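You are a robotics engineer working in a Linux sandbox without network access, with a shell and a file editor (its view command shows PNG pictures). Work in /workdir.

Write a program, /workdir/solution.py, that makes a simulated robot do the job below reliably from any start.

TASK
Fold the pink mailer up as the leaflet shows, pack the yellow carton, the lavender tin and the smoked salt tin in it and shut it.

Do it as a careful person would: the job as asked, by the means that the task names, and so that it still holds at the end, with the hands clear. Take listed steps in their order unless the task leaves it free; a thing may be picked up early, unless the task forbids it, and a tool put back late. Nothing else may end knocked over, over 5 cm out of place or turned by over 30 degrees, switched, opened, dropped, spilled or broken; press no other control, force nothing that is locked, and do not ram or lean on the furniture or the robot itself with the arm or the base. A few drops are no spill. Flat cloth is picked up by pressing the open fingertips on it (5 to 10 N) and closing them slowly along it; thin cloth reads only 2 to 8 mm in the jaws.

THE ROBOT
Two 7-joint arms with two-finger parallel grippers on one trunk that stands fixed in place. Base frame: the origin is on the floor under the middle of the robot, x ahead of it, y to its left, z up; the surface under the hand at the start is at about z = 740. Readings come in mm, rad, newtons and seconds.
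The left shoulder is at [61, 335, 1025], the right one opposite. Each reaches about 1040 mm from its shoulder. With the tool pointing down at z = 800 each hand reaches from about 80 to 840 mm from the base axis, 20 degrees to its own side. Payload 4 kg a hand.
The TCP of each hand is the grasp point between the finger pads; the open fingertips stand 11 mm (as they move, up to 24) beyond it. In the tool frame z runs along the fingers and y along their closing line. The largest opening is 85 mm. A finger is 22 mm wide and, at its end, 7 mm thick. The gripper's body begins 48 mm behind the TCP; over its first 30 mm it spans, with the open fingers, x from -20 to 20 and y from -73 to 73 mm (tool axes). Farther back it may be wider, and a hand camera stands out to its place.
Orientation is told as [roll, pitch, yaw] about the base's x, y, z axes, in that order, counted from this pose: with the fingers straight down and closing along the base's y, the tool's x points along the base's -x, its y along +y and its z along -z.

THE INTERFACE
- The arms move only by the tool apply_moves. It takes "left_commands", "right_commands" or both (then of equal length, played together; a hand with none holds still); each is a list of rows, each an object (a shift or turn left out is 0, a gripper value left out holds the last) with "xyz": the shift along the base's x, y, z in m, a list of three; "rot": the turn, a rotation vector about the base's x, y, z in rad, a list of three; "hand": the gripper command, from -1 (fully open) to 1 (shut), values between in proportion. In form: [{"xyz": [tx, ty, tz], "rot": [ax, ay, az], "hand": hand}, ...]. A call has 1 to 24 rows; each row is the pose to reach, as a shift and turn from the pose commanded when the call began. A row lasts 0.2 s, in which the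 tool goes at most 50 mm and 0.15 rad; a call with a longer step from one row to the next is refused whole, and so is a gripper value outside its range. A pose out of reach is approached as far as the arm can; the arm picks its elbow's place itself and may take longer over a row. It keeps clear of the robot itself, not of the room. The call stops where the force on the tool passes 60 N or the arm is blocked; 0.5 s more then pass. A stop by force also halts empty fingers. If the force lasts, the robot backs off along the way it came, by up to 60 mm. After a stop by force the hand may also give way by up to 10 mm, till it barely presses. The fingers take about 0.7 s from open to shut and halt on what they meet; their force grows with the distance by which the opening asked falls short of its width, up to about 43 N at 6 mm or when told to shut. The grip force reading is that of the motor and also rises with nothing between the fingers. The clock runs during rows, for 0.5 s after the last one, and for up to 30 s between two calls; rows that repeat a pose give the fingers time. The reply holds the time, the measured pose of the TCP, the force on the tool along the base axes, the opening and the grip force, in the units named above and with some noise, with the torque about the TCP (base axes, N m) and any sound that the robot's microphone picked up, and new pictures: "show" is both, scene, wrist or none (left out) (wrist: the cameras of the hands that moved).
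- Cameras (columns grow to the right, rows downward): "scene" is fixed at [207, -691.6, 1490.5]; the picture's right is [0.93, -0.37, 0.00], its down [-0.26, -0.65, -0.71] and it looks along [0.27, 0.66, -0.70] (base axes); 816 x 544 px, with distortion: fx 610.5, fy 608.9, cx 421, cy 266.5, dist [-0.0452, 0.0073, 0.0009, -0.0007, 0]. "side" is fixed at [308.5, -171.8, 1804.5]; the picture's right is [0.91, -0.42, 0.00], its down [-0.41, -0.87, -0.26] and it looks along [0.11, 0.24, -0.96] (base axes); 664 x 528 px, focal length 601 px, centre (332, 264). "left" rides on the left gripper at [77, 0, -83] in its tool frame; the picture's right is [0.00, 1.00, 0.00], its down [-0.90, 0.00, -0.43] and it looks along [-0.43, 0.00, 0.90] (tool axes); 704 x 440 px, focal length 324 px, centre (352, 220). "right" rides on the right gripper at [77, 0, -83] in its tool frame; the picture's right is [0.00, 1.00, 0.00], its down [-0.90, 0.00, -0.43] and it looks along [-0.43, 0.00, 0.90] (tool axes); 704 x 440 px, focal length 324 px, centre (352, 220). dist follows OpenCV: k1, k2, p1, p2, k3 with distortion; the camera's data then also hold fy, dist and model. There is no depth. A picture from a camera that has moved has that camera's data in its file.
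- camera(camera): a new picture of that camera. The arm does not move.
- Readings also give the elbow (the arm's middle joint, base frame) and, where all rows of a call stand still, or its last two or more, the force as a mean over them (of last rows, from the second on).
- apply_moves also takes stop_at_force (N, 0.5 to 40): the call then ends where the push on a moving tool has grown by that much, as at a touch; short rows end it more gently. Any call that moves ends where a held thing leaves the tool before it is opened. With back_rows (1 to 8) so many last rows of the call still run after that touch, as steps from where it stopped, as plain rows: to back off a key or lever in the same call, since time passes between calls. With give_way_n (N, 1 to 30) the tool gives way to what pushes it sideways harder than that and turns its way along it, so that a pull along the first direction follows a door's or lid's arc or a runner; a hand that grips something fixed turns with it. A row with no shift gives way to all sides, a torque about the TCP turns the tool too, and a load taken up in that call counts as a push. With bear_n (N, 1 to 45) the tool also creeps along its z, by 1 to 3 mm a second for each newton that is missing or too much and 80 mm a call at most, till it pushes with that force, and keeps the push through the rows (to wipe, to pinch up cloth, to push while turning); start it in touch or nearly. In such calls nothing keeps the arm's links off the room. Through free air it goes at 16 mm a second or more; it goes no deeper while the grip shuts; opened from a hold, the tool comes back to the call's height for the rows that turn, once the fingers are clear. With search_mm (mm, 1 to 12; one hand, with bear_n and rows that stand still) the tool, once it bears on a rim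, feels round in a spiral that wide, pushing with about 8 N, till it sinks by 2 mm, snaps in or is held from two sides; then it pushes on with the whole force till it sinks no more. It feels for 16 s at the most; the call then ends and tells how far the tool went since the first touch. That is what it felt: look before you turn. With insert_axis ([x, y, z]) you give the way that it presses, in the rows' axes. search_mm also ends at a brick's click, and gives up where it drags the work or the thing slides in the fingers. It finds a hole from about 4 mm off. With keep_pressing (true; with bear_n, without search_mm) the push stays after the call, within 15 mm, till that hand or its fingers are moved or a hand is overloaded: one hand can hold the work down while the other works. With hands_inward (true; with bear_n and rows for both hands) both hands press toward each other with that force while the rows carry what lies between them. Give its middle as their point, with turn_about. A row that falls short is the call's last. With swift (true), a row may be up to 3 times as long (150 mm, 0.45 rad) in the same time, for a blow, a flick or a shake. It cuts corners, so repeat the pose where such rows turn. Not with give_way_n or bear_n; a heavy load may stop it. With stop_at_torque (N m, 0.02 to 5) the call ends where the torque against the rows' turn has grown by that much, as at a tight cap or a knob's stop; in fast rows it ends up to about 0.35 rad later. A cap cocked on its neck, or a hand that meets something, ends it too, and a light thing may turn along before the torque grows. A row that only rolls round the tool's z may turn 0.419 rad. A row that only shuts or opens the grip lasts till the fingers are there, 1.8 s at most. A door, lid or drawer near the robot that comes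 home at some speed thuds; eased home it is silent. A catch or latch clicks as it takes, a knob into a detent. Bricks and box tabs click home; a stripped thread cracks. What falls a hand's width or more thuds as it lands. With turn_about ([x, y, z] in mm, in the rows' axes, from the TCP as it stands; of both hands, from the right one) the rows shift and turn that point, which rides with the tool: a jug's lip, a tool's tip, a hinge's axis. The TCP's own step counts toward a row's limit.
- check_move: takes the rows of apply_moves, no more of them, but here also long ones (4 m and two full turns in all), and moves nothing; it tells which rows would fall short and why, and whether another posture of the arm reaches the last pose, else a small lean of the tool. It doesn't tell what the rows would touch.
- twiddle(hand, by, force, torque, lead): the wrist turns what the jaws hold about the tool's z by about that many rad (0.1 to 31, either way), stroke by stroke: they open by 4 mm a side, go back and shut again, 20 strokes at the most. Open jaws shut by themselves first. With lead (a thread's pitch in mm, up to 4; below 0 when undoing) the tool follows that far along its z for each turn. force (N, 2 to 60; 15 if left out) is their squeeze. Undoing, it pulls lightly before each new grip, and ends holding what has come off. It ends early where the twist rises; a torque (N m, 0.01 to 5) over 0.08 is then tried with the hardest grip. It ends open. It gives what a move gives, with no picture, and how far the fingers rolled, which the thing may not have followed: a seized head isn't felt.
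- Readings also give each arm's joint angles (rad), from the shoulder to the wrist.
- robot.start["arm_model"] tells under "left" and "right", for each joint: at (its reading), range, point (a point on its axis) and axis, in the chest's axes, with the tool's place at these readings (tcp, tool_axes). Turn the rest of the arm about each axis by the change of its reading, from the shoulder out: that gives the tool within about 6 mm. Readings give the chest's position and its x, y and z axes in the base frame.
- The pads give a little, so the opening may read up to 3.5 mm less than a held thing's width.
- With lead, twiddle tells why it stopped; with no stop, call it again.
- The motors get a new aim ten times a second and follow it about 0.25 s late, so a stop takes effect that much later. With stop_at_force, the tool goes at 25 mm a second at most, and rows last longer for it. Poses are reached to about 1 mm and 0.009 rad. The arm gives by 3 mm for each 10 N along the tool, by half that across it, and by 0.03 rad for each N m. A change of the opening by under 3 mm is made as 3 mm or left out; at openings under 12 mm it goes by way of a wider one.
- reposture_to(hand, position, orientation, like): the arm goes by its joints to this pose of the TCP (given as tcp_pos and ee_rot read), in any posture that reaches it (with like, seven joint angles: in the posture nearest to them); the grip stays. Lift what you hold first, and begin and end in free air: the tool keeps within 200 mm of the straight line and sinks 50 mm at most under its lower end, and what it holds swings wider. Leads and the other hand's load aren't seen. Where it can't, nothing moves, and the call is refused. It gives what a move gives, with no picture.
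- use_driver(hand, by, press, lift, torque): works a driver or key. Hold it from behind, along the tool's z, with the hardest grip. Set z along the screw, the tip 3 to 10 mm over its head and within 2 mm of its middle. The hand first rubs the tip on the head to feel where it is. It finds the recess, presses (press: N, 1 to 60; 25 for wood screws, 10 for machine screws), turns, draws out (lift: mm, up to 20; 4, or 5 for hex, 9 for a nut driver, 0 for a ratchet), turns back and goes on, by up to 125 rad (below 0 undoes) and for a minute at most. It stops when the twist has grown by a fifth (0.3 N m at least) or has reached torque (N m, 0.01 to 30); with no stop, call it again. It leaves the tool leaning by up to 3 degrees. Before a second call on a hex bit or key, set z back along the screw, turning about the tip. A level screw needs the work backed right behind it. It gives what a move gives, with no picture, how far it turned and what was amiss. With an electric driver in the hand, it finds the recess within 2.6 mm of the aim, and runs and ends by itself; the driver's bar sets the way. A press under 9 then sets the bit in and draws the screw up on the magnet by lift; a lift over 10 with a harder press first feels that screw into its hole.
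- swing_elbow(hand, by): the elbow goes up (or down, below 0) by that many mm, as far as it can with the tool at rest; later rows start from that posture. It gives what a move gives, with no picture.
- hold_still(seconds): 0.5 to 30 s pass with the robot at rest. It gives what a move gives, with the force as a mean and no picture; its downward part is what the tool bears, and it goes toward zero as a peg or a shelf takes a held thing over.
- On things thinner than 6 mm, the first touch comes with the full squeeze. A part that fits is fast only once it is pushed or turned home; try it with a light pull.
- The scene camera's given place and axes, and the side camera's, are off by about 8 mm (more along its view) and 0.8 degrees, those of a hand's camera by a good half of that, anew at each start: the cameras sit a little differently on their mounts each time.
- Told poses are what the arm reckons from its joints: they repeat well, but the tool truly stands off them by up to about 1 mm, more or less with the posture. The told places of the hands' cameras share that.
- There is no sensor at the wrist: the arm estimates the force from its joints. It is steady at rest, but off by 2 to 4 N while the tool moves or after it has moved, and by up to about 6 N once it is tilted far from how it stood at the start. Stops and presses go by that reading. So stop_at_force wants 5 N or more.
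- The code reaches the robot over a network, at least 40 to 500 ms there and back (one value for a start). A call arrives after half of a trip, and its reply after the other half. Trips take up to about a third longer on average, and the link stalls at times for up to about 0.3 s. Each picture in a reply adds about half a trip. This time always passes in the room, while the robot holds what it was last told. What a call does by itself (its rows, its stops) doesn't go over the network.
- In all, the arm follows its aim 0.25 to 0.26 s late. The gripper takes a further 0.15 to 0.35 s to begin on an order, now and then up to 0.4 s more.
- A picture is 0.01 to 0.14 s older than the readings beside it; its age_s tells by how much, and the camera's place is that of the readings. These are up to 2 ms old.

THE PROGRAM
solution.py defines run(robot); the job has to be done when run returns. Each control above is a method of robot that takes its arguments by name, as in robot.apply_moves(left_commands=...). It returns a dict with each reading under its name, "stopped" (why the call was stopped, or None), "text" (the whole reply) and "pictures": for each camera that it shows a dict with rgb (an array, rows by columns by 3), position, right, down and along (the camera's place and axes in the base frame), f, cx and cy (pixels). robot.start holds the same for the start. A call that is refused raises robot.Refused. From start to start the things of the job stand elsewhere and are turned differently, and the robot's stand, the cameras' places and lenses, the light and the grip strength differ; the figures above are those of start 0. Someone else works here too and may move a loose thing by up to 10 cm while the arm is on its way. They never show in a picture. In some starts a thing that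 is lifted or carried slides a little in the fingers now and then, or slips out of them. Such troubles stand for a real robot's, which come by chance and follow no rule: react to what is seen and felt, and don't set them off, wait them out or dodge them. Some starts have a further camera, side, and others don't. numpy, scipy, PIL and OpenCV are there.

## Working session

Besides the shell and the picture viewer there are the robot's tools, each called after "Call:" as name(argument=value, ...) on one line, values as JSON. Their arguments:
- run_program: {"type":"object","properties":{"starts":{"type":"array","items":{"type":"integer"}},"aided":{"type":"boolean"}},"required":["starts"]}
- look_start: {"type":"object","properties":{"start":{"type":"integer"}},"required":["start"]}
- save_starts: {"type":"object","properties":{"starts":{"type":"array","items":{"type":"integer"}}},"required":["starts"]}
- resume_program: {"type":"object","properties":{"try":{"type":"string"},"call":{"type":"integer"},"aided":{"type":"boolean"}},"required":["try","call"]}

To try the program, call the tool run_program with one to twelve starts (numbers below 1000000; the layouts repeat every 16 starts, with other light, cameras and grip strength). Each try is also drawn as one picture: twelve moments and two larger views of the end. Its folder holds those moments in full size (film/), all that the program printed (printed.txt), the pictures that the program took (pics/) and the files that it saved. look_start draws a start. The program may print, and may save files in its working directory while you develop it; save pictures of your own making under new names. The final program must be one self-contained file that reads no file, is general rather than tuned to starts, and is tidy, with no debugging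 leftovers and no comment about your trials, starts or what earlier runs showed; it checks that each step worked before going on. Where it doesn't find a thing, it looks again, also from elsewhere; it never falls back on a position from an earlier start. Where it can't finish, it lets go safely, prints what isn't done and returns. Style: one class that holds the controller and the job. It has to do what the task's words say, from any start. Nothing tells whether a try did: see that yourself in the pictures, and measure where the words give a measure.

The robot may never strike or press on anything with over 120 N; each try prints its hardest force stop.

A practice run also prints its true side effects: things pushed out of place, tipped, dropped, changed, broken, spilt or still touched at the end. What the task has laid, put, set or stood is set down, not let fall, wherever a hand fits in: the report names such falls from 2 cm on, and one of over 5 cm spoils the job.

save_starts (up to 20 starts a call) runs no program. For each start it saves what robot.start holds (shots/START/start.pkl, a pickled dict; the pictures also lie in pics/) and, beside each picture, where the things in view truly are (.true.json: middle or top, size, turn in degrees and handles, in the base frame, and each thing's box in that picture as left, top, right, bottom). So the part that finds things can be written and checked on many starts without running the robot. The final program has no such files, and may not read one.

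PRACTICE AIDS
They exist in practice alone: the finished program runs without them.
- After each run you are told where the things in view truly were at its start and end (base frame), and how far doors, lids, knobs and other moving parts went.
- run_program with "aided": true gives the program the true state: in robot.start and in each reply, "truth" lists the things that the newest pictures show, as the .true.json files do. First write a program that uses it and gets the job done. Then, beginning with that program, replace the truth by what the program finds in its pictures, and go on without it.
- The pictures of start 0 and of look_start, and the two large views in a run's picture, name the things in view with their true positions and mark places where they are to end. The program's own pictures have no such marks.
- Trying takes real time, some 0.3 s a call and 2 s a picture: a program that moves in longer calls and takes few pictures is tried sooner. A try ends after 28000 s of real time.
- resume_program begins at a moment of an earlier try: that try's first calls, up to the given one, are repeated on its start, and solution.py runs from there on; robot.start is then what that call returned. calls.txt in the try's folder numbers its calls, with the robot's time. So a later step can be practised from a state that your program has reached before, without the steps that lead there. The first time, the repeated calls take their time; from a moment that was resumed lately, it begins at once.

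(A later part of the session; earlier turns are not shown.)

Call:
run_program(starts=[25,30,23,28], aided=true)

```text
start 25: the program ran to its end; ended at 626 s after 299 calls; force stops 1, the hardest at 60 N; side effects: none; picture: runs/046_start25/film.png
truly, at the start (base frame, mm): pink mailer middle [312.0, 215.0, 741.0], turned -99.0 degrees; yellow carton middle [390.0, -310.0, 755.0], turned 2.0 degrees; pink mailer inside top [316.0, 214.0, 743.0], turned -99.0 degrees; lavender tin middle [384.0, -150.0, 756.0], turned 2.0 degrees; smoked salt tin middle [387.0, -230.0, 756.0], turned 2.0 degrees; pink mailer tuck flap middle [556.0, 178.0, 741.0], turned to -0.0 degrees (shut 90.0, open 0.0); pink mailer lid middle [477.0, 190.0, 741.0], turned to -0.0 degrees (shut 90.0, open 0.0); pink mailer right lid wing middle [463.0, 91.0, 741.0], turned to 0.0 degrees (shut 90.0, open 0.0); mailer leaflet middle [749.0, 141.0, 873.0], turned -94.0 degrees; pink mailer back wall middle [396.0, 202.0, 741.0], turned to -0.0 degrees (shut 90.0, open 0.0); pink mailer left lid wing middle [493.0, 288.0, 741.0], turned to 0.0 degrees (shut 90.0, open 0.0); pink mailer right back ear middle [377.0, 95.0, 741.0], turned to 0.0 degrees (shut 90.0, open 0.0); orange prep tray middle [387.0, -232.0, 745.0], turned 2.0 degrees; pink mailer left back ear middle [410.0, 310.0, 741.0], turned to 0.0 degrees (shut 90.0, open 0.0); pink mailer right outer wall middle [294.0, 97.0, 741.0], turned to -0.0 degrees (shut 90.0, open 0.0); napkin middle [576.0, -434.0, 757.0], its own corners [[554.0, -435.0, 740.0], [509.0, -507.0, 741.0], [603.0, -436.0, 741.0], [611.0, -310.0, 743.0]], 23% lying open
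truly, at the end (base frame, mm): pink mailer middle [376.0, 217.0, 741.0], turned -107.0 degrees; yellow carton middle [348.0, 224.0, 754.0], turned 69.0 degrees; pink mailer inside top [380.0, 216.0, 743.0], turned -107.0 degrees; lavender tin middle [410.0, 252.0, 755.0], turned -12.0 degrees; smoked salt tin middle [380.0, 189.0, 755.0], turned 17.0 degrees; pink mailer tuck flap middle [340.0, 228.0, 879.0], turned to 64.6 degrees (shut 90.0, open 0.0); pink mailer right lid wing middle [356.0, 144.0, 831.0], turned to 92.6 degrees (shut 90.0, open 0.0); pink mailer left lid wing middle [402.0, 291.0, 831.0], turned to 88.1 degrees (shut 90.0, open 0.0); pink mailer right wall top middle [351.0, 136.0, 803.0], turned to 86.8 degrees (shut 90.0, open 0.0); pink mailer left wall top middle [401.0, 299.0, 802.0], turned to 92.6 degrees (shut 90.0, open 0.0); pink mailer lid middle [396.0, 211.0, 844.0], turned to 36.8 degrees (shut 90.0, open 0.0); pink mailer left front ear middle [372.0, 307.0, 771.0], turned to 89.5 degrees (shut 90.0, open 0.0); pink mailer right outer wall middle [350.0, 133.0, 772.0], turned to 89.6 degrees (shut 90.0, open 0.0); pink mailer right back ear middle [379.0, 127.0, 770.0], turned to 89.5 degrees (shut 90.0, open 0.0); pink mailer right inner wall middle [352.0, 139.0, 773.0], turned to 92.5 degrees (shut 90.0, open 0.0); pink mailer left outer wall middle [402.0, 302.0, 772.0], turned to 89.6 degrees (shut 90.0, open 0.0)
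truly, parts that move: pink mailer tuck flap turns from 90 (shut) to 0 (open) degrees: -0 at the start, -0 to 123.8 on the way, 64.6 at the end; pink mailer lid turns from 90 (shut) to 0 (open) degrees: -0 at the start, -2.7 to 73.7 on the way, 36.8 at the end; pink mailer right lid wing turns from 90 (shut) to 0 (open) degrees: 0 at the start, -0.1 to 167.4 on the way, 92.6 at the end; pink mailer back wall turns from 90 (shut) to 0 (open) degrees: -0 at the start, -0.1 to 164 on the way, 91 at the end; pink mailer left lid wing turns from 90 (shut) to 0 (open) degrees: 0 at the start, 0 to 164 on the way, 88.1 at the end; pink mailer right back ear turns from 90 (shut) to 0 (open) degrees: 0 at the start, -78.8 to 172 on the way, 89.5 at the end; pink mailer left back ear turns from 90 (shut) to 0 (open) degrees: 0 at the start, -78.8 to 156.8 on the way, 89.5 at the end; pink mailer right outer wall turns from 90 (shut) to 0 (open) degrees: -0 at the start, -0.1 to 90.4 on the way, 89.6 at the end
survey 20s x=312 y=215 yaw=-99 tray [ 392. -232.    0.]
11-23 48s front wall x1 sup 0.89 front=65(66)
23-41 86s back wall x1 sup 0.91 front=53(53) back=40(40)
setting the back wall: stopped in row 4 (left hand): the force on the tool passed its limit at 60 N (the readings are from after the stop); the commanded pose is now the measured one
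41-68 150s back wall x2 sup 0.89 front=43(43) back=102(101) lbe=-46(-45) rbe=-45(-45)
68-80 178s front wall x1 sup 0.95 front=94(94) lfe=-35(-35) rfe=-35(-35)
80-95 214s right ears x1 sup 0.91 front=85(85) back=83(83) rfe=85(85) rbe=96(95)
95-110 250s left ears x1 sup 0.92 lfe=87(87) lbe=86(86)
110-135 298s right wall x1 sup 0.90 ro=89(90) rt=90(89) ri=90(91)
135-159 348s left wall x1 sup 0.95 lo=89(90) lt=90(93) li=90(86)
159-176 375s yellow carton x1 sup 0.90
176-193 402s lavender tin x1 sup 0.89
193-201 418s second tin x1 sup 0.91
201-218 444s smoked salt tin x1 sup 0.91
218-228 466s left wing x1 sup 0.92 lw=88(88)
228-237 489s tuck flap x1 sup 0.93 tuck=64(64)
237-248 518s right wing x1 sup 0.92 rw=93(93)
248-296 618s lid x3 sup 0.81 lid=40(37) tuck=91(65)
Not done: shutting it (shutting the lid did not work).

start 30: the program ran to its end; ended at 511 s after 255 calls; force stops 0; side effects: none; picture: runs/046_start30/film.png
truly, at the start (base frame, mm): pink mailer middle [465.0, 306.0, 741.0], turned -155.0 degrees; yellow carton middle [426.0, -188.0, 755.0], turned -18.0 degrees; pink mailer inside top [466.0, 302.0, 743.0], turned -155.0 degrees; lavender tin middle [476.0, -36.0, 756.0], turned -18.0 degrees; smoked salt tin middle [451.0, -112.0, 756.0], turned -18.0 degrees; pink mailer left outer wall middle [572.0, 356.0, 741.0], turned to -0.0 degrees (shut 90.0, open 0.0); pink mailer left back ear middle [598.0, 277.0, 741.0], turned to 0.0 degrees (shut 90.0, open 0.0); pink mailer left wall top middle [603.0, 371.0, 741.0], turned to 0.0 degrees (shut 90.0, open 0.0); pink mailer back wall middle [501.0, 229.0, 741.0], turned to -0.0 degrees (shut 90.0, open 0.0); pink mailer left inner wall middle [633.0, 385.0, 741.0],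 turned to 0.0 degrees (shut 90.0, open 0.0); pink mailer left front ear middle [527.0, 427.0, 741.0], turned to -0.0 degrees (shut 90.0, open 0.0); pink mailer left lid wing middle [626.0, 196.0, 741.0], turned to 0.0 degrees (shut 90.0, open 0.0); pink mailer front wall middle [429.0, 382.0, 741.0], turned to 0.0 degrees (shut 90.0, open 0.0); pink mailer lid middle [536.0, 154.0, 741.0], turned to -0.0 degrees (shut 90.0, open 0.0); orange prep tray middle [450.0, -114.0, 745.0], turned -18.0 degrees; pink mailer right back ear middle [402.0, 184.0, 741.0], turned to 0.0 degrees (shut 90.0, open 0.0)
truly, at the end (base frame, mm): pink mailer middle [424.0, 232.0, 741.0], turned -91.0 degrees; yellow carton middle [399.0, 233.0, 754.0], turned 89.0 degrees; pink mailer inside top [428.0, 232.0, 743.0], turned -91.0 degrees; lavender tin middle [449.0, 279.0, 755.0], turned -29.0 degrees; smoked salt tin middle [447.0, 214.0, 755.0], turned -19.0 degrees; pink mailer right wall top middle [423.0, 147.0, 803.0], turned to 86.4 degrees (shut 90.0, open 0.0); pink mailer left wall top middle [425.0, 318.0, 802.0], turned to 92.8 degrees (shut 90.0, open 0.0); pink mailer right outer wall middle [423.0, 144.0, 772.0], turned to 89.6 degrees (shut 90.0, open 0.0); pink mailer right lid wing middle [424.0, 155.0, 778.0], turned to 89.0 degrees (shut 90.0, open 0.0); pink mailer left outer wall middle [425.0, 321.0, 772.0], turned to 89.6 degrees (shut 90.0, open 0.0); pink mailer left lid wing middle [426.0, 310.0, 778.0], turned to 89.0 degrees (shut 90.0, open 0.0); pink mailer right inner wall middle [423.0, 151.0, 773.0], turned to 92.9 degrees (shut 90.0, open 0.0); pink mailer right front ear middle [392.0, 148.0, 771.0], turned to 89.5 degrees (shut 90.0, open 0.0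); pink mailer left front ear middle [395.0, 318.0, 771.0], turned to 89.5 degrees (shut 90.0, open 0.0); pink mailer left inner wall middle [425.0, 314.0, 772.0], turned to 86.5 degrees (shut 90.0, open 0.0); pink mailer right back ear middle [453.0, 147.0, 770.0], turned to 89.5 degrees (shut 90.0, open 0.0)
truly, parts that move: pink mailer left outer wall turns from 90 (shut) to 0 (open) degrees: -0 at the start, -0 to 90.4 on the way, 89.6 at the end; pink mailer left back ear turns from 90 (shut) to 0 (open) degrees: 0 at the start, -78.8 to 156.8 on the way, 89.5 at the end; pink mailer left wall top turns from 90 (shut) to 0 (open) degrees: 0 at the start, -0.6 to 99.2 on the way, 92.8 at the end; pink mailer back wall turns from 90 (shut) to 0 (open) degrees: -0 at the start, -0.1 to 163.6 on the way, 91.2 at the end; pink mailer left inner wall turns from 90 (shut) to 0 (open) degrees: 0 at the start, 0 to 109.7 on the way, 86.5 at the end; pink mailer left front ear turns from 90 (shut) to 0 (open) degrees: -0 at the start, -51.6 to 156.8 on the way, 89.5 at the end; pink mailer left lid wing turns from 90 (shut) to 0 (open) degrees: 0 at the start, 0 to 163.8 on the way, 89 at the end; pink mailer front wall turns from 90 (shut) to 0 (open) degrees: 0 at the start, 0 to 154.8 on the way, 89.2 at the end
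survey 30s x=464 y=307 yaw=-155 tray [ 448. -112.  160.]
11-23 55s front wall x1 sup 0.83 front=64(64)
23-41 94s back wall x1 sup 0.92 front=55(55) back=39(40)
41-56 133s back wall x1 sup 0.87 front=45(45) back=102(101) lbe=-47(-45) rbe=-45(-45)
56-68 161s front wall x1 sup 0.94 front=91(91) lfe=-24(-24) rfe=-24(-24)
68-83 197s right ears x1 sup 0.88 front=82(82) back=83(83) rfe=86(86) rbe=94(93)
83-98 230s left ears x1 sup 0.92 lfe=86(86) lbe=85(86)
98-123 276s right wall x1 sup 0.92 ro=89(90) rt=90(87) ri=90(92)
123-147 323s left wall x1 sup 0.93 lo=89(90) lt=90(93) li=90(86)
147-168 349s yellow carton x1 sup 0.92
168-185 373s lavender tin x1 sup 0.93
185-193 387s second tin x1 sup 0.92
193-210 410s smoked salt tin x1 sup 0.93
210-220 431s left wing x1 sup 0.93 lw=88(87)
220-229 453s tuck flap x1 sup 0.93 tuck=65(65)
229-240 479s right wing x1 sup 0.92 rw=89(89)
240-255 511s lid x1 sup 0.94 lid=87(91) tuck=89(88)
The mailer is folded, packed and shut.

start 23: the program ran to its end; ended at 515 s after 252 calls; force stops 0; side effects: none; picture: runs/046_start23/film.png
truly, at the start (base frame, mm): pink mailer middle [497.0, 164.0, 741.0], turned -91.0 degrees; yellow carton middle [622.0, -260.0, 755.0], turned -68.0 degrees; pink mailer inside top [501.0, 163.0, 743.0], turned -91.0 degrees; lavender tin middle [771.0, -200.0, 756.0], turned -68.0 degrees; smoked salt tin middle [697.0, -230.0, 756.0], turned -68.0 degrees; pink mailer back wall middle [582.0, 162.0, 741.0], turned to -0.0 degrees (shut 90.0, open 0.0); pink mailer right outer wall middle [495.0, 45.0, 741.0], turned to -0.0 degrees (shut 90.0, open 0.0); pink mailer right back ear middle [578.0, 53.0, 741.0], turned to 0.0 degrees (shut 90.0, open 0.0); pink mailer front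 wall middle [413.0, 165.0, 741.0], turned to 0.0 degrees (shut 90.0, open 0.0); pink mailer right wall top middle [494.0, 11.0, 741.0], turned to 0.0 degrees (shut 90.0, open 0.0); pink mailer right front ear middle [412.0, 57.0, 741.0], turned to -0.0 degrees (shut 90.0, open 0.0); pink mailer lid middle [665.0, 160.0, 741.0], turned to -0.0 degrees (shut 90.0, open 0.0); pink mailer left back ear middle [583.0, 270.0, 741.0], turned to 0.0 degrees (shut 90.0, open 0.0); pink mailer left outer wall middle [500.0, 282.0, 741.0], turned to -0.0 degrees (shut 90.0, open 0.0); pink mailer right lid wing middle [663.0, 61.0, 741.0], turned to 0.0 degrees (shut 90.0, open 0.0); pink mailer right inner wall middle [493.0, -23.0, 741.0], turned to 0.0 degrees (shut 90.0, open 0.0)
truly, at the end (base frame, mm): pink mailer middle [445.0, 230.0, 741.0], turned -91.0 degrees; yellow carton middle [422.0, 231.0, 754.0], turned 88.0 degrees; pink mailer inside top [449.0, 230.0, 743.0], turned -91.0 degrees; lavender tin middle [468.0, 277.0, 755.0], turned -66.0 degrees; smoked salt tin middle [468.0, 209.0, 755.0], turned -69.0 degrees; pink mailer right lid wing middle [451.0, 152.0, 838.0], turned to 88.1 degrees (shut 90.0, open 0.0); pink mailer left lid wing middle [454.0, 307.0, 838.0], turned to 87.8 degrees (shut 90.0, open 0.0); pink mailer tuck flap middle [421.0, 230.0, 887.0], turned to 77.5 degrees (shut 90.0, open 0.0); pink mailer right wall top middle [443.0, 144.0, 803.0], turned to 87.4 degrees (shut 90.0, open 0.0); pink mailer left wall top middle [447.0, 315.0, 802.0], turned to 92.7 degrees (shut 90.0, open 0.0); pink mailer lid middle [472.0, 229.0, 849.0], turned to 27.4 degrees (shut 90.0, open 0.0); pink mailer right outer wall middle [443.0, 141.0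, 772.0], turned to 89.6 degrees (shut 90.0, open 0.0); pink mailer left outer wall middle [447.0, 318.0, 772.0], turned to 89.6 degrees (shut 90.0, open 0.0); pink mailer right inner wall middle [443.0, 148.0, 773.0], turned to 91.9 degrees (shut 90.0, open 0.0); pink mailer left inner wall middle [447.0, 311.0, 772.0], turned to 86.6 degrees (shut 90.0, open 0.0); pink mailer right front ear middle [413.0, 145.0, 771.0], turned to 89.5 degrees (shut 90.0, open 0.0)
truly, parts that move: pink mailer back wall turns from 90 (shut) to 0 (open) degrees: -0 at the start, -0 to 163.4 on the way, 91.3 at the end; pink mailer right outer wall turns from 90 (shut) to 0 (open) degrees: -0 at the start, -0 to 90.4 on the way, 89.6 at the end; pink mailer right back ear turns from 90 (shut) to 0 (open) degrees: 0 at the start, -78.8 to 169.6 on the way, 89.5 at the end; pink mailer front wall turns from 90 (shut) to 0 (open) degrees: 0 at the start, 0 to 159.6 on the way, 89.9 at the end; pink mailer right wall top turns from 90 (shut) to 0 (open) degrees: 0 at the start, -0.6 to 98.7 on the way, 87.4 at the end; pink mailer right front ear turns from 90 (shut) to 0 (open) degrees: -0 at the start, -67.8 to 157.6 on the way, 89.5 at the end; pink mailer lid turns from 90 (shut) to 0 (open) degrees: -0 at the start, -2.9 to 52.1 on the way, 27.4 at the end; pink mailer left back ear turns from 90 (shut) to 0 (open) degrees: 0 at the start, -78.8 to 157.2 on the way, 89.5 at the end
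survey 16s x=498 y=163 yaw=-91 tray [ 696. -232.  110.]
11-23 42s front wall x1 sup 0.87 front=63(63)
23-41 80s back wall x1 sup 0.92 front=50(50) back=40(42)
41-56 120s back wall x1 sup 0.88 back=102(101) lbe=-46(-45) rbe=-45(-45)
56-68 148s front wall x1 sup 0.94 front=94(94) lfe=-34(-34) rfe=-35(-34)
68-83 183s right ears x1 sup 0.92 front=85(85) back=86(86) rfe=86(86) rbe=94(93)
83-98 217s left ears x1 sup 0.89 lfe=87(86) lbe=85(86)
98-123 262s right wall x1 sup 0.92 ro=90(90) rt=90(89) ri=90(90)
123-148 311s left wall x1 sup 0.94 lo=89(90) lt=90(93) li=90(86)
148-166 338s yellow carton x1 sup 0.91
166-183 367s lavender tin x1 sup 0.91
183-191 382s second tin x1 sup 0.92
191-208 408s smoked salt tin x1 sup 0.93
208-218 429s left wing x1 sup 0.92 lw=88(88)
218-227 452s tuck flap x1 sup 0.93 tuck=64(64)
227-238 479s right wing x1 sup 0.92 rw=88(88)
shutting the lid: stopped in row 5 (right hand): the arm was blocked (forearm on the robot's body); the commanded pose is now the measured one
238-249 505s lid x1 sup 0.92 lid=-3(27) tuck=64(78)
Not done: shutting it (stopped in row 8 (right hand): the arm was blocked (arm near the robot's body); the commanded pose is now the measured one).

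start 28: the program ran to its end; ended at 573 s after 288 calls; force stops 0; side effects: none; picture: runs/046_start28/film.png
truly, at the start (base frame, mm): pink mailer middle [383.0, 133.0, 741.0], turned -62.0 degrees; yellow carton middle [497.0, -394.0, 755.0], turned 28.0 degrees; pink mailer inside top [386.0, 134.0, 743.0], turned -62.0 degrees; lavender tin middle [421.0, -253.0, 756.0], turned 28.0 degrees; smoked salt tin middle [459.0, -323.0, 756.0], turned 28.0 degrees; orange prep tray middle [460.0, -325.0, 745.0], turned 28.0 degrees; pink mailer back wall middle [457.0, 173.0, 741.0], turned to -0.0 degrees (shut 90.0, open 0.0); pink mailer right back ear middle [508.0, 76.0, 741.0], turned to 0.0 degrees (shut 90.0, open 0.0); pink mailer right outer wall middle [439.0, 28.0, 741.0], turned to -0.0 degrees (shut 90.0, open 0.0); pink mailer lid middle [530.0, 212.0, 741.0], turned to -0.0 degrees (shut 90.0, open 0.0); pink mailer right wall top middle [455.0, -2.0, 741.0], turned to 0.0 degrees (shut 90.0, open 0.0); napkin middle [626.0, -534.0, 757.0], its own corners [[604.0, -535.0, 740.0], [558.0, -607.0, 741.0], [653.0, -536.0, 741.0], [661.0, -410.0, 743.0]], 23% lying open; pink mailer right lid wing middle [578.0, 125.0, 741.0], turned to 0.0 degrees (shut 90.0, open 0.0); pink mailer front wall middle [309.0, 93.0, 741.0], turned to 0.0 degrees (shut 90.0, open 0.0); pink mailer left back ear middle [404.0, 268.0, 741.0], turned to 0.0 degrees (shut 90.0, open 0.0); pink mailer right front ear middle [361.0, -3.0, 741.0], turned to -0.0 degrees (shut 90.0, open 0.0)
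truly, at the end (base frame, mm): pink mailer middle [425.0, 232.0, 741.0], turned -91.0 degrees; yellow carton middle [403.0, 234.0, 754.0], turned 89.0 degrees; pink mailer inside top [429.0, 232.0, 743.0], turned -91.0 degrees; lavender tin middle [450.0, 278.0, 755.0], turned 61.0 degrees; smoked salt tin middle [449.0, 213.0, 755.0], turned 57.0 degrees; pink mailer right wall top middle [423.0, 147.0, 803.0], turned to 86.4 degrees (shut 90.0, open 0.0); pink mailer left wall top middle [427.0, 318.0, 802.0], turned to 92.8 degrees (shut 90.0, open 0.0); pink mailer right outer wall middle [423.0, 144.0, 772.0], turned to 89.6 degrees (shut 90.0, open 0.0); pink mailer right lid wing middle [425.0, 155.0, 778.0], turned to 89.0 degrees (shut 90.0, open 0.0); pink mailer left outer wall middle [427.0, 321.0, 772.0], turned to 89.6 degrees (shut 90.0, open 0.0); pink mailer left lid wing middle [428.0, 310.0, 778.0], turned to 89.0 degrees (shut 90.0, open 0.0); pink mailer left front ear middle [397.0, 318.0, 771.0], turned to 89.5 degrees (shut 90.0, open 0.0); pink mailer right inner wall middle [423.0, 151.0, 773.0], turned to 93.0 degrees (shut 90.0, open 0.0); pink mailer right front ear middle [393.0, 148.0, 771.0], turned to 89.5 degrees (shut 90.0, open 0.0); pink mailer left inner wall middle [427.0, 314.0, 772.0], turned to 86.5 degrees (shut 90.0, open 0.0); pink mailer right back ear middle [453.0, 147.0, 770.0], turned to 89.5 degrees (shut 90.0, open 0.0)
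truly, parts that move: pink mailer back wall turns from 90 (shut) to 0 (open) degrees: -0 at the start, -0.1 to 163.6 on the way, 91.1 at the end; pink mailer right back ear turns from 90 (shut) to 0 (open) degrees: 0 at the start, -78.8 to 167.3 on the way, 89.5 at the end; pink mailer right outer wall turns from 90 (shut) to 0 (open) degrees: -0 at the start, -0.1 to 90.4 on the way, 89.6 at the end; pink mailer lid turns from 90 (shut) to 0 (open) degrees: -0 at the start, -2.2 to 91.5 on the way, 91.4 at the end; pink mailer right wall top turns from 90 (shut) to 0 (open) degrees: 0 at the start, -0.7 to 98.2 on the way, 86.4 at the end; pink mailer right lid wing turns from 90 (shut) to 0 (open) degrees: 0 at the start, -0.2 to 163.3 on the way, 89 at the end; pink mailer front wall turns from 90 (shut) to 0 (open) degrees: 0 at the start, 0 to 160 on the way, 89.3 at the end; pink mailer left back ear turns from 90 (shut) to 0 (open) degrees: 0 at the start, -78.8 to 155.9 on the way, 89.5 at the end
survey 28s x=382 y=133 yaw=-62 tray [ 460. -328.   30.]
11-23 53s front wall x1 sup 0.87 front=64(64)
23-41 89s back wall x1 sup 0.91 front=54(54) back=39(40)
41-56 129s back wall x1 sup 0.87 front=45(45) back=102(101) lbe=-46(-45) rbe=-45(-45)
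56-68 158s front wall x1 sup 0.95 front=94(94) lfe=-36(-36) rfe=-36(-36)
68-83 192s right ears x1 sup 0.90 front=85(85) back=85(84) rfe=87(87) rbe=93(92)
83-98 225s left ears x1 sup 0.92 lfe=88(87) lbe=85(85)
98-123 272s right wall x1 sup 0.91 ro=89(90) rt=90(88) ri=90(92)
123-147 319s left wall x1 sup 0.94 lo=89(90) lt=90(93) li=90(86)
147-164 344s yellow carton x1 sup 0.90
164-181 367s lavender tin x1 sup 0.91
181-189 381s second tin x1 sup 0.92
189-210 408s smoked salt tin x1 sup 0.92
210-220 429s left wing x1 sup 0.93 lw=88(88)
220-229 452s tuck flap x1 sup 0.93 tuck=64(64)
229-240 477s right wing x1 sup 0.92 rw=87(87)
240-288 572s lid x3 sup 0.91 lid=88(91) tuck=89(88)
The mailer is folded, packed and shut.
```

```bash
cd /workdir && ls && ls runs | tail -20 && wc -l p*.py dev.py && cat mk.sh
```

```text
dev.py
dry.py
ev.py
geo.py
job.py
lk.py
mk.sh
mont.py
old
p0.py
p1.py
p2.py
p3.py
p4.py
pics
runs
shots
solution.py
start0
t1.py
t2.py
v
viz.py
vt.py
038_start15
039_start15
040_start15
041_start15
042_start15
043_start15
044_start0
044_start14
044_start2
044_start4
044_start8
044_start9
045_start15
045_start2
045_start4
045_start9
046_start23
046_start25
046_start28
046_start30
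  182 p0.py
  261 p1.py
  191 p2.py
  381 p3.py
  263 p4.py
   67 dev.py
 1345 total
#!/bin/bash
# mk.sh        -> job.py and solution.py (final form)
# mk.sh dev [STOP_AFTER] -> solution.py with logging, state saving and resume
cd /workdir
( cat p0.py; echo; cat p1.py; echo; cat p2.py; echo; cat p3.py p4.py ) > job.py
if [ "$1" = dev ]; then ( cat job.py; echo "STOP_AFTER = '$2'"; cat dev.py ) > solution.py; else cp job.py solution.py; fi
python3 -c "import ast;ast.parse(open('solution.py').read())"
```

```bash
cd /workdir && cat p0.py p1.py
```

```text
"""Fold the pink mailer, pack the yellow carton and the two tins in it and shut it.

Lengths are in mm, angles in degrees.  Fingertip places are told in the mailer's frame: the origin is
on the table under the middle of its floor, X runs to the right along the front wall, Y toward the
back wall and the lid, Z up.  The mailer is followed with a model of hinged panels that is fitted to
the pictures of the hand cameras.
"""
import re

import cv2
import numpy as np
from scipy.spatial.transform import Rotation

TABLE = 740.0
BOARD = 3.0
EX, EY, EZ = np.eye(3)
TOOL_DOWN = np.diag([-1.0, 1.0, -1.0])
SIDES = {'left': -1, 'right': 1}
OTHER = {'left': 'right', 'right': 'left'}
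POSE = ('x', 'y', 'yaw')
ITEMS = ('yellow carton', 'lavender tin', 'smoked salt tin')
EAR_FOLDED = 72.0
# How far a hand camera may sit off its mount (shift, turn) and the hand off its told place (shift).
MOUNT = {(hand, k): spread for hand in SIDES for k, spread in enumerate([5] * 3 + [0.5] * 3 + [0.6] * 3)}


def unit(v):
    v = np.asarray(v, float)
    return v / np.linalg.norm(v)


def turn(axis, angle):
    """Rotation matrix about a unit axis."""
    return cv2.Rodrigues(np.asarray(axis, float) * np.radians(angle))[0]


def polar(angle):
    return np.array([np.cos(np.radians(angle)), np.sin(np.radians(angle))])


def wrap(angle, period=360.0):
    return (angle + period / 2) % period - period / 2


def tip_length(opening):
    """How far the fingertips stand beyond the TCP at this opening."""
    return np.sqrt(57.5 ** 2 - (opening / 2 - 5.7) ** 2) - 33.4


def lean(toward, angle, camera):
    """Tool axes with the wrist leaning toward one level direction and the camera facing another."""
    z = -np.array([*(unit(toward) * polar(angle)[1]), polar(angle)[0]])
    x = np.array([*camera, 0.0])
    x = unit(x - z * (x @ z))
    return np.column_stack([x, np.cross(z, x), z])


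def split_axes(axes, side):
    """Tool axes as a tilt (two values) and a heading of the camera that stays within the wrist's travel."""
    across = np.cross(-EZ, axes[:, 2])
    tilt = across * np.arctan2(np.linalg.norm(across), -axes[2, 2]) / max(np.linalg.norm(across), 1e-9)
    camera = cv2.Rodrigues(-tilt)[0] @ axes[:, 0]
    heading = np.degrees(np.arctan2(camera[1], camera[0]))
    return np.array([*np.degrees(tilt[:2]), wrap(heading - 45 * side) + 45 * side])


def join_axes(angles):
    return cv2.Rodrigues(np.radians([*angles[:2], 0]))[0] @ turn(EZ, angles[2] + 180) @ TOOL_DOWN


def side_point(side, outer, top, inner, along):
    """A point on the outside of an inner side wall, this far from its fold, at these three fold angles."""
    x, z = ((88, 1.5) + 61 * polar(outer) + 6.5 * polar(outer + top) + along * polar(outer + top + inner)
            + 1.5 * polar(outer + top + inner - 90))
    return np.array([side * x, 0, z])


def lid_point(lid, along, tuck=0.0, down=0.0):
    """Y and Z of a point on the outside of the lid or, with tuck and down, of its tuck flap."""
    return (54, 62.5) + along * polar(90 + lid) + down * polar(90 + lid + tuck) + 1.5 * polar(lid + tuck)


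def blank_panels():
    """The flat blank: name -> (parent, point on the hinge, hinge axis, convex outline)."""
    panels = {
        'floor': (None, (0, 0), (1, 0), [(-88, -54), (88, -54), (88, 54), (-88, 54)]),
        'front': ('floor', (0, -54), (-1, 0), [(-85, -115), (85, -115), (85, -54), (-85, -54)]),
        'back': ('floor', (0, 54), (1, 0), [(-85, 54), (85, 54), (85, 115), (-85, 115)]),
        'lid': ('back', (0, 115), (1, 0), [(-77.5, 115), (77.5, 115), (77.5, 219.5), (-77.5, 219.5)]),
        'tuck': ('lid', (0, 219.5), (1, 0), [(-72.5, 219.5), (72.5, 219.5), (72.5, 258), (66.3, 268.6), (55.5, 274.5),
                                             (-55.5, 274.5), (-66.3, 268.6), (-72.5, 258)])}
    for side, s in SIDES.items():
        for name, parent, outline in (
                ('front ear', 'front', [(85, -113), (109.5, -112), (135, -97), (135, -57.5), (85, -57.5)]),
                ('back ear', 'back', [(85, 57.5), (135, 57.5), (135, 97), (109.5, 112), (85, 113)]),
                ('outer', 'floor', [(88, -55.5), (149.2, -55.5), (149.2, 55.5), (88, 55.5)]),
                ('top', side + ' outer', [(149.2, -51.3), (156, -51.3), (156, 51.3), (149.2, 51.3)]),
                ('inner', side + ' top', [(156, -51.3), (215.5, -48.7), (215.5, 48.7), (156, 51.3)]),
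                ('wing', 'lid', [(77.5, 117), (90, 120), (101, 126.7), (111.3, 137), (121.5, 150), (129.3, 162),
                                 (129.3, 195.3), (77.5, 213.3)])):
            panels[side + ' ' + name] = (parent, (s * outline[0][0], 0), (0, -s),
                                         [(s * x, y) for x, y in outline][::s])
    return {name: (parent, np.array([*point, BOARD / 2]), np.array([*axis, 0.0]), np.array(outline, float))
            for name, (parent, point, axis, outline) in panels.items()}


PANELS = blank_panels()
FOLDS = tuple(PANELS)[1:]


def panel_shapes():
    """Per panel its corners, its bounding planes and which of these are pink (faces and folds, but not
    cut edges); and points along all edges as rows of panel index, place and direction."""
    corners = np.zeros((len(PANELS), 16, 3))
    planes = np.zeros((len(PANELS), 10, 4), np.float32)
    pink = np.ones((len(PANELS), 10), bool)
    samples = []
    for i, (name, (_, _, _, outline)) in enumerate(PANELS.items()):
        hinges = [(point[:2], axis[:2]) for child, (parent, point, axis, _) in PANELS.items()
                  if parent and name in (child, parent)]
        corners[i] = [(*outline[k % len(outline)], z) for k in range(8) for z in (0, BOARD)]
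        planes[i] = (0, 0, -1, 0)
        planes[i, 9] = (0, 0, 1, BOARD)
        for k, (a, b) in enumerate(zip(outline, np.roll(outline, -1, 0))):
            along = unit(b - a)
            normal = np.array([along[1], -along[0]])
            planes[i, k] = (*normal, 0, normal @ a)
            pink[i, k] = any(abs(normal @ axis) < 0.01 and abs(normal @ (a - point)) < 1 for point, axis in hinges)
            count = int(np.linalg.norm(b - a) / 7) + 1
            samples += [(i, *(a + (b - a) * (j + 0.5) / count), z, *along, 0)
                        for j in range(count) for z in (0, BOARD)]
    return corners, planes, pink, np.array(samples)


CORNERS, PLANES, PLANE_IS_PINK, EDGE_POINTS = panel_shapes()


def panel_frames(model):
    """Rotations and shifts that take the panels from the flat blank to their places in the base frame."""
    frames = {'floor': (turn(EZ, model['yaw']), np.array([model['x'], model['y'], TABLE]))}
    for name in FOLDS:
        parent, point, axis, _ = PANELS[name]
        rot, shift = frames[parent]
        fold = turn(axis, model[name])
        frames[name] = rot @ fold, shift + rot @ (point - fold @ point)
    return np.array([f[0] for f in frames.values()]), np.array([f[1] for f in frames.values()])


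def panel_corners(model):
    rots, shifts = panel_frames(model)
    return CORNERS @ rots.transpose(0, 2, 1) + shifts[:, None]


def cast_rays(origin, rays, frames):
    """Where each ray first meets the mailer, in ray lengths, and whether it is pink there."""
    rots, shifts = frames
    normals = PLANES[..., :3] @ rots.transpose(0, 2, 1)
    room = (PLANES[..., 3] - np.einsum('pkj,pj->pk', normals, origin - shifts)).astype(np.float32)
    slope = normals.astype(np.float32) @ rays.T.astype(np.float32) + np.float32(1e-9)
    reach = room[..., None] / slope
    entry = np.where(slope < 0, reach, -np.inf)
    first = entry.max(1)
    first[(first <= 0) | (first > np.where(slope > 0, reach, np.inf).min(1))] = np.inf
    panel, ray = first.argmin(0), np.arange(len(rays))
    depth = first[panel, ray]
    return depth, np.isfinite(depth) & PLANE_IS_PINK[panel, entry[panel, :, ray].argmax(1)]


def rectangle(length, width):
    return np.array([(-1, -1), (1, -1), (1, 1), (-1, 1)]) * (length / 2, width / 2)


CIRCLE = np.array([polar(a) for a in range(0, 360, 10)])
# Per thing: outlines from above, height, period of its yaw, ranges of log(red / green) and log(blue / green).
THINGS = {
    'blank': ([panel[3] for panel in PANELS.values()], BOARD, 360, (0.16, 1.2), (-0.3, 0.2)),
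    'tray': ([rectangle(150, 260)], 8, 180, (0.4, 1.3), (-1.6, -0.33)),
    'yellow carton': ([rectangle(80, 36)], 22, 180, (-0.03, 0.33), (-3.0, -0.55)),
    'lavender tin': ([CIRCLE * 23.5], 25, 1, (0.05, 1.2), (0.2, 2.0)),
    'smoked salt tin': ([CIRCLE * 23.5], 25, 1, (-2.0, -0.14), (-1.0, 0.1))}


class MailerJob:
    """Arm control, vision and the steps of the job."""

    def __init__(self, robot):
        self.robot = robot
        self.reply = robot.start
        self.room_cameras = [name for name in robot.start['pictures'] if name not in SIDES]
        self.model = dict.fromkeys(POSE + FOLDS + tuple(MOUNT), 0.0)
        self.loose = set()      # folds that are free to spring, and so are measured at each look
        self.locked = set()     # side walls that have clicked home
        self.load = None        # the item in the right hand, with the waypoint at which it was gripped
        self.tray = None        # place and yaw
        self.items = {}         # name -> last known place and yaw
        self.span = None        # x range of the table that the flat blank has shown to be free
        self.clicks = 0
        self.aim = {}           # hand -> commanded TCP, tool axes and opening
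        for hand in SIDES:
            self.aim[hand] = (*self.tool_pose(hand), min(self.reply[hand + '_opening'], 85.0))

    # ---------------------------------------------------------------- vision

    def picture(self, name):
        self.take(self.robot.camera(camera=name))
        return self.make_view(name, self.reply['pictures'][name])

    def room_pictures(self):
        return [self.picture(name) for name in self.room_cameras]

    def make_view(self, name, picture):
        """A picture with its white-balanced colours, how pink each pixel is and what the arms hide."""
        smooth = cv2.GaussianBlur(np.float32(picture['rgb']), (0, 0), 0.7)
        logs = np.log(smooth + 12)
        red, blue = logs[..., 0] - logs[..., 1], logs[..., 2] - logs[..., 1]
        grey = (abs(red) < 0.16) & (abs(blue) < 0.16) & (logs[..., 1] > 4.6)
        if grey.mean() > 0.03:
            red, blue = red - np.median(red[grey]), blue - np.median(blue[grey])
        pink = np.clip((red + 0.6 * np.minimum(blue, 0)) / 0.28, 0, 1)
        pink *= np.clip((blue + 0.42) / 0.12, 0, 1) * np.clip((0.3 - blue) / 0.12, 0, 1)
        view = dict(name=name, smooth=smooth, red=red, blue=blue, pink=pink,
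                    position=np.array(picture['position'], float),
                    axes=np.array([picture['right'], picture['down'], picture['along']], float),
                    focal=picture['f'], centre=np.array([picture['cx'], picture['cy']], float))
        hidden = np.zeros(pink.shape, np.uint8)
        position, axes = self.camera_pose(view, self.model)
        for part in self.arm_parts():
            if ((part - position) @ axes[2]).max() > 25:
                cv2.fillConvexPoly(hidden, cv2.convexHull(self.project(view, part, self.model).astype(np.int32)), 1)
        view['hidden'] = cv2.dilate(hidden & (pink < 0.6), np.ones((7, 7))).astype(bool)
        vote = np.where(view['hidden'], 0, np.clip(4 * pink - 2, -1, 1)).astype(np.float32)
        view['votes'] = cv2.resize(vote, None, fx=0.25, fy=0.25, interpolation=cv2.INTER_AREA)
        return view

    def arm_parts(self):
        """Convex bodies, as points, that cover the grippers and the arms."""
        ball = np.array([(*(np.cos(b) * polar(a)), np.sin(b)) for a in range(0, 360, 45) for b in (-1.1, 0, 1.1)])
        parts = []
        for hand, side in SIDES.items():
            tcp, axes = self.tool_pose(hand)
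            half = self.reply[hand + '_opening'] / 2
            tip = tip_length(2 * half) + 2
            pieces = [[(40, 96, -24, 24, -122, -84)], [(30, 75, -45, 45, -182, -134)], [(-58, 0, -20, 20, -126, -84)],
                      [(-22, 22, -64, 64, -85, -48)]]
            for s in (-1, 1):
                pieces += [[(-13, 13, s * (half - 2), s * (half + 15), tip - 44, tip)],
                           [(-20, 20, s * (half - 2), s * (half + 30), tip - 52, tip - 40),
                            (-20, 20, s * 10, s * (64 + half / 4), -70, -55)]]
            parts += [tcp + np.array([(x, y, z) for box in piece for x in box[:2] for y in box[2:4] for z in box[4:]])
                      @ axes.T for piece in pieces]
            joints = (tcp - 120 * axes[:, 2], tcp - 310 * axes[:, 2], self.reply[hand + '_elbow'], (60, -330 * side, 1025))
            radii = (42, 56, 60, 62)
            parts += [np.vstack([ball * radii[k] + joints[k], ball * radii[k + 1] + joints[k + 1]]) for k in range(3)]
        return parts

    @staticmethod
    def camera_pose(view, model):
        """A camera's place and axes, set right by what the model knows of its mount."""
        if view['name'] not in SIDES:
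            return view['position'], view['axes']
        mount = np.array([model[view['name'], k] for k in range(9)])
        return (view['position'] + mount[:3] @ view['axes'] + mount[6:],
                cv2.Rodrigues(np.radians(mount[3:6]))[0] @ view['axes'])

    def project(self, view, points, model):
        position, axes = self.camera_pose(view, model)
        p = (points - position) @ axes.T
        return view['centre'] + view['focal'] * p[..., :2] / np.maximum(p[..., 2:], 10.0)

    def rays(self, view, pixels, model):
        """The camera's place, and rays through the pixels that are 1 long in the line of sight."""
        position, axes = self.camera_pose(view, model)
        flat = (np.atleast_2d(pixels) - view['centre']) / view['focal']
        return position, flat @ axes[:2] + axes[2]

    def sample(self, view, image, points):
        """An image's values where a two-dimensional array of points shows in it; 0 outside."""
        return cv2.remap(np.float32(image), np.float32(self.project(view, points, self.model)), None, cv2.INTER_LINEAR)

    def overlap(self, views, model):
        """How much more pink than not pink the model's silhouette covers."""
        corners, total = panel_corners(model), 0.0
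        for view in views:
            mask = np.zeros(view['votes'].shape, np.uint8)
            for panel in (self.project(view, corners, model) - 1.5) * 4:
                cv2.fillConvexPoly(mask, cv2.convexHull(panel.astype(np.int32)), 1, cv2.LINE_8, 4)
            total += view['votes'][mask > 0].sum()
        return total

    def match_silhouette(self, views, model, steps, rounds=4):
        """Pattern search for the best overlap; steps holds the first step of each free value."""
        best = self.overlap(views, model)
        for scale in 0.5 ** np.arange(rounds):
            for _ in range(12):
                before = best
                for key, step in steps.items():
                    for change in (step * scale, -step * scale):
                        trial = {**model, key: model[key] + change}
                        score = self.overlap(views, trial)
                        if score > best + 1:
                            model, best = trial, score
                            break
                if best == before:
                    break
        return model, best

    def find_edges(self, view, model, radius):
        """Edge points of the model that should show as a step from pink to not pink, each with the step
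        found near it: rows of EDGE_POINTS, pixels found, outward normals, strengths and shifts."""
        frames = panel_frames(model)
        index = EDGE_POINTS[:, 0].astype(int)
        points = np.einsum('nij,nj->ni', frames[0][index], EDGE_POINTS[:, 1:4]) + frames[1][index]
        pixels = self.project(view, points, model)
        along = self.project(view, points + np.einsum('nij,nj->ni', frames[0][index], EDGE_POINTS[:, 4:]), model)
        along -= pixels
        position, axes = self.camera_pose(view, model)
        depth = (points - position) @ axes[2]
        size = np.array(view['pink'].shape[::-1])
        rows = np.flatnonzero((depth > 40) & (pixels > 5).all(1) & (pixels < size - 6).all(1))
        rows = rows[~view['hidden'][tuple(pixels[rows].round().astype(int).T[::-1])]]
        rows = rows[cast_rays(*self.rays(view, pixels[rows], model), frames)[0] > depth[rows] - 0.5]
        along = along[rows] / np.maximum(np.linalg.norm(along[rows], axis=1, keepdims=True), 1e-6)
        normals = along[:, ::-1] * (1, -1)
        ahead, behind = (cast_rays(*self.rays(view, pixels[rows] + s * normals, model), frames)[1] for s in (2, -2))
        step = ahead != behind
        rows, along, normals = rows[step], along[step], (normals * np.where(behind, 1, -1)[:, None])[step]
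        if not len(rows):
            return rows, along, normals, np.zeros(0), np.zeros(0)
        offsets = np.arange(-radius - 3.0, radius + 4.0)
        grid = pixels[rows, None] + offsets[:, None] * normals[:, None]
        profile = sum(cv2.remap(view['pink'], np.float32(grid + s * along[:, None]), None, cv2.INTER_LINEAR,
                                borderMode=cv2.BORDER_REPLICATE) for s in (-2, 0, 2)) / 3
        fall = (profile[:, :-4] + profile[:, 1:-3] - profile[:, 3:-1] - profile[:, 4:]) / 2
        peak = (fall * np.exp(-(offsets[2:-2] / radius) ** 2 / 2))[:, 1:-1].argmax(1) + 1
        left, strength, right = (fall[np.arange(len(rows)), peak + k] for k in (-1, 0, 1))
        shift = offsets[peak + 2] + np.clip((right - left) / np.maximum(4 * strength - 2 * (left + right), 1e-3), -1, 1)
        return rows, pixels[rows] + shift[:, None] * normals, normals, strength, shift

    def edge_support(self, views, model, radius=4):
        """Which panel each expected edge point belongs to, and how well it was found (0 to 1)."""
        found = [self.find_edges(view, model, radius) for view in views]
        rows, strength, shift = (np.concatenate([f[k] for f in found]) for k in (0, 3, 4))
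        return EDGE_POINTS[rows, 0], np.clip(strength / 0.35, 0, 1) * np.exp(-(shift / radius) ** 2)

    def match_edges(self, views, model, spread, radii=(12, 8, 5, 3, 3)):
        """Robust fit of the model to the edges; spread tells how far each free value may be off."""
        keys = list(spread)
        start = np.array([model[key] for key in keys])
        weight = 1 / np.array([spread[key] for key in keys], float)
        for radius in radii:
            found = [self.find_edges(view, model, radius) for view in views]

            def misfit(trial):
                rots, shifts = panel_frames(trial)
                errors = []
                for view, (rows, pixels, normals, _, _) in zip(views, found):
                    index = EDGE_POINTS[rows, 0].astype(int)
                    points = np.einsum('nij,nj->ni', rots[index], EDGE_POINTS[rows, 1:4]) + shifts[index]
                    errors.append(((self.project(view, points, trial) - pixels) * normals).sum(1))
                return np.concatenate(errors)

            error = misfit(model)
            slopes = np.column_stack([(misfit({**model, key: model[key] + 0.05}) - error) / 0.05 for key in keys])
            trust = np.clip((np.concatenate([f[3] for f in found]) - 0.15) / 0.3, 0, 1) / 4
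            now = np.array([model[key] for key in keys])
            change = np.zeros(len(keys))
            for width in np.array([1, 0.6, 0.4, 0.3, 0.3]) * radius:
                weighted = slopes.T * trust / (1 + ((error + slopes @ change) / width) ** 2) ** 2
                change = -np.linalg.solve(weighted @ slopes + np.diag(weight ** 2),
                                          weighted @ error + weight ** 2 * (now - start))
            model = {**model, **dict(zip(keys, now + change))}
        return model

    def scan_fold(self, views, model, name, low, high):
        """The angle of one fold, within a range, that suits the edges and the silhouette best."""
        def score(angle):
            trial = {**model, name: angle}
            return (self.edge_support(views, trial, 6)[1] - 0.45).sum() + self.overlap(views, trial) / 40
        best = max(np.arange(low, high + 1, 7.0), key=score)
        return {**model, name: max((best - 2.5, best, best + 2.5), key=score)}

    def rough_place(self, views, name, near=None):
        """Place and yaw at which a thing's colour fills its outline best, seen from above, on the whole table
        or near a place; None if nowhere."""
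        outlines, height, period, red, blue = THINGS[name]
        cell = 4.0
        low, high = ((60, -700), (1000, 760)) if near is None else (near[:2] - 220, near[:2] + 220)
        x, y = np.meshgrid(np.arange(low[0], high[0], cell), np.arange(low[1], high[1], cell))
        level = np.dstack([x, y, np.full_like(x, TABLE + min(height, 18))])
        votes, seen = 0, 1e-3
        for view in views:
            mask = (red[0] < view['red']) & (view['red'] < red[1]) & (blue[0] < view['blue']) & (view['blue'] < blue[1])
            mask = cv2.morphologyEx(np.uint8(mask), cv2.MORPH_CLOSE, np.ones((3, 3)))
            if name != 'blank':
                for contour in cv2.findContours(mask, cv2.RETR_EXTERNAL, cv2.CHAIN_APPROX_SIMPLE)[0]:
                    cv2.fillConvexPoly(mask, cv2.convexHull(contour), 1)
            weight = self.sample(view, ~view['hidden'], level) * (3 if view['name'] in SIDES else 1)
            votes = votes + weight * (2.5 * self.sample(view, mask, level) - 0.5)
            seen = seen + weight
        votes = np.clip(votes / seen, -0.5, 1)
        half = int(max(np.linalg.norm(outline, axis=1).max() for outline in outlines) / cell) + 7
        best, best_score = None, 0.45
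        for yaw in range(0, period, 5):
            inside = np.zeros((2 * half + 1, 2 * half + 1), np.float32)
            for outline in outlines:
                corners = outline @ turn(EZ, yaw)[:2, :2].T / cell + half
                cv2.fillConvexPoly(inside, np.int32(corners.round()), 1)
            around = cv2.dilate(inside, np.ones((11, 11))) - cv2.dilate(inside, np.ones((3, 3)))
            scores = cv2.filter2D(votes, -1, inside / inside.sum() - around / around.sum(),
                                  borderType=cv2.BORDER_CONSTANT)
            at = np.unravel_index(scores.argmax(), scores.shape)
            if scores[at] > best_score:
                best, best_score = np.array([x[at], y[at], wrap(yaw)]), scores[at]
        return best

    def trace_top(self, view, name, rough):
        """Exact place and yaw of an item from the rim of its top face; None if that doesn't show clearly."""
        top = self.ground(rough) + THINGS[name][1]

        def rim(shape):
            """Points and normals of the rim; shape is the carton's yaw, or the radius of a tin or its label."""
            if 'tin' in name:
                return CIRCLE * shape, CIRCLE
            points = [((x, 18 * s), (0, s)) for x in range(-36, 37, 8) for s in (-1, 1)]
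            points += [((40 * s, y), (s, 0)) for y in range(-14, 15, 4) for s in (-1, 1)]
            return (np.array(points) @ turn(EZ, shape)[:2, :2].T).transpose(1, 0, 2)

        place, shape = rough[:2], 21.5 if 'tin' in name else rough[2]
        for step, count, gap in ((2.0, 8, 2.0), (0.8, 3, 1.2), (0.25, 3, 1.0)):
            steps = np.arange(-count, count + 1) * step
            places = place + np.array([(x, y) for x in steps for y in steps])
            trials = []
            for trial in np.unique(np.clip(shape + steps / 2, 19, 23.5)) if 'tin' in name else shape + steps * 2:
                points, normals = rim(trial)
                inner, outer = (np.insert(places[:, None] + points + s * normals, 2, top, axis=2) for s in (-gap, gap))
                change = self.sample(view, view['smooth'], inner) - self.sample(view, view['smooth'], outer)
                shown = self.sample(view, ~view['hidden'], outer) > 0.99
                contrast = np.sqrt(np.linalg.norm(change, axis=2)) * shown
                k = contrast.mean(1).argmax()
                trials.append((contrast[k].mean(), trial, places[k], (contrast[k] > 4).mean()))
            _, shape, place, clear = max(trials, key=lambda t: t[0])
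        return np.array([*place, shape]) if clear > 0.7 else None
```

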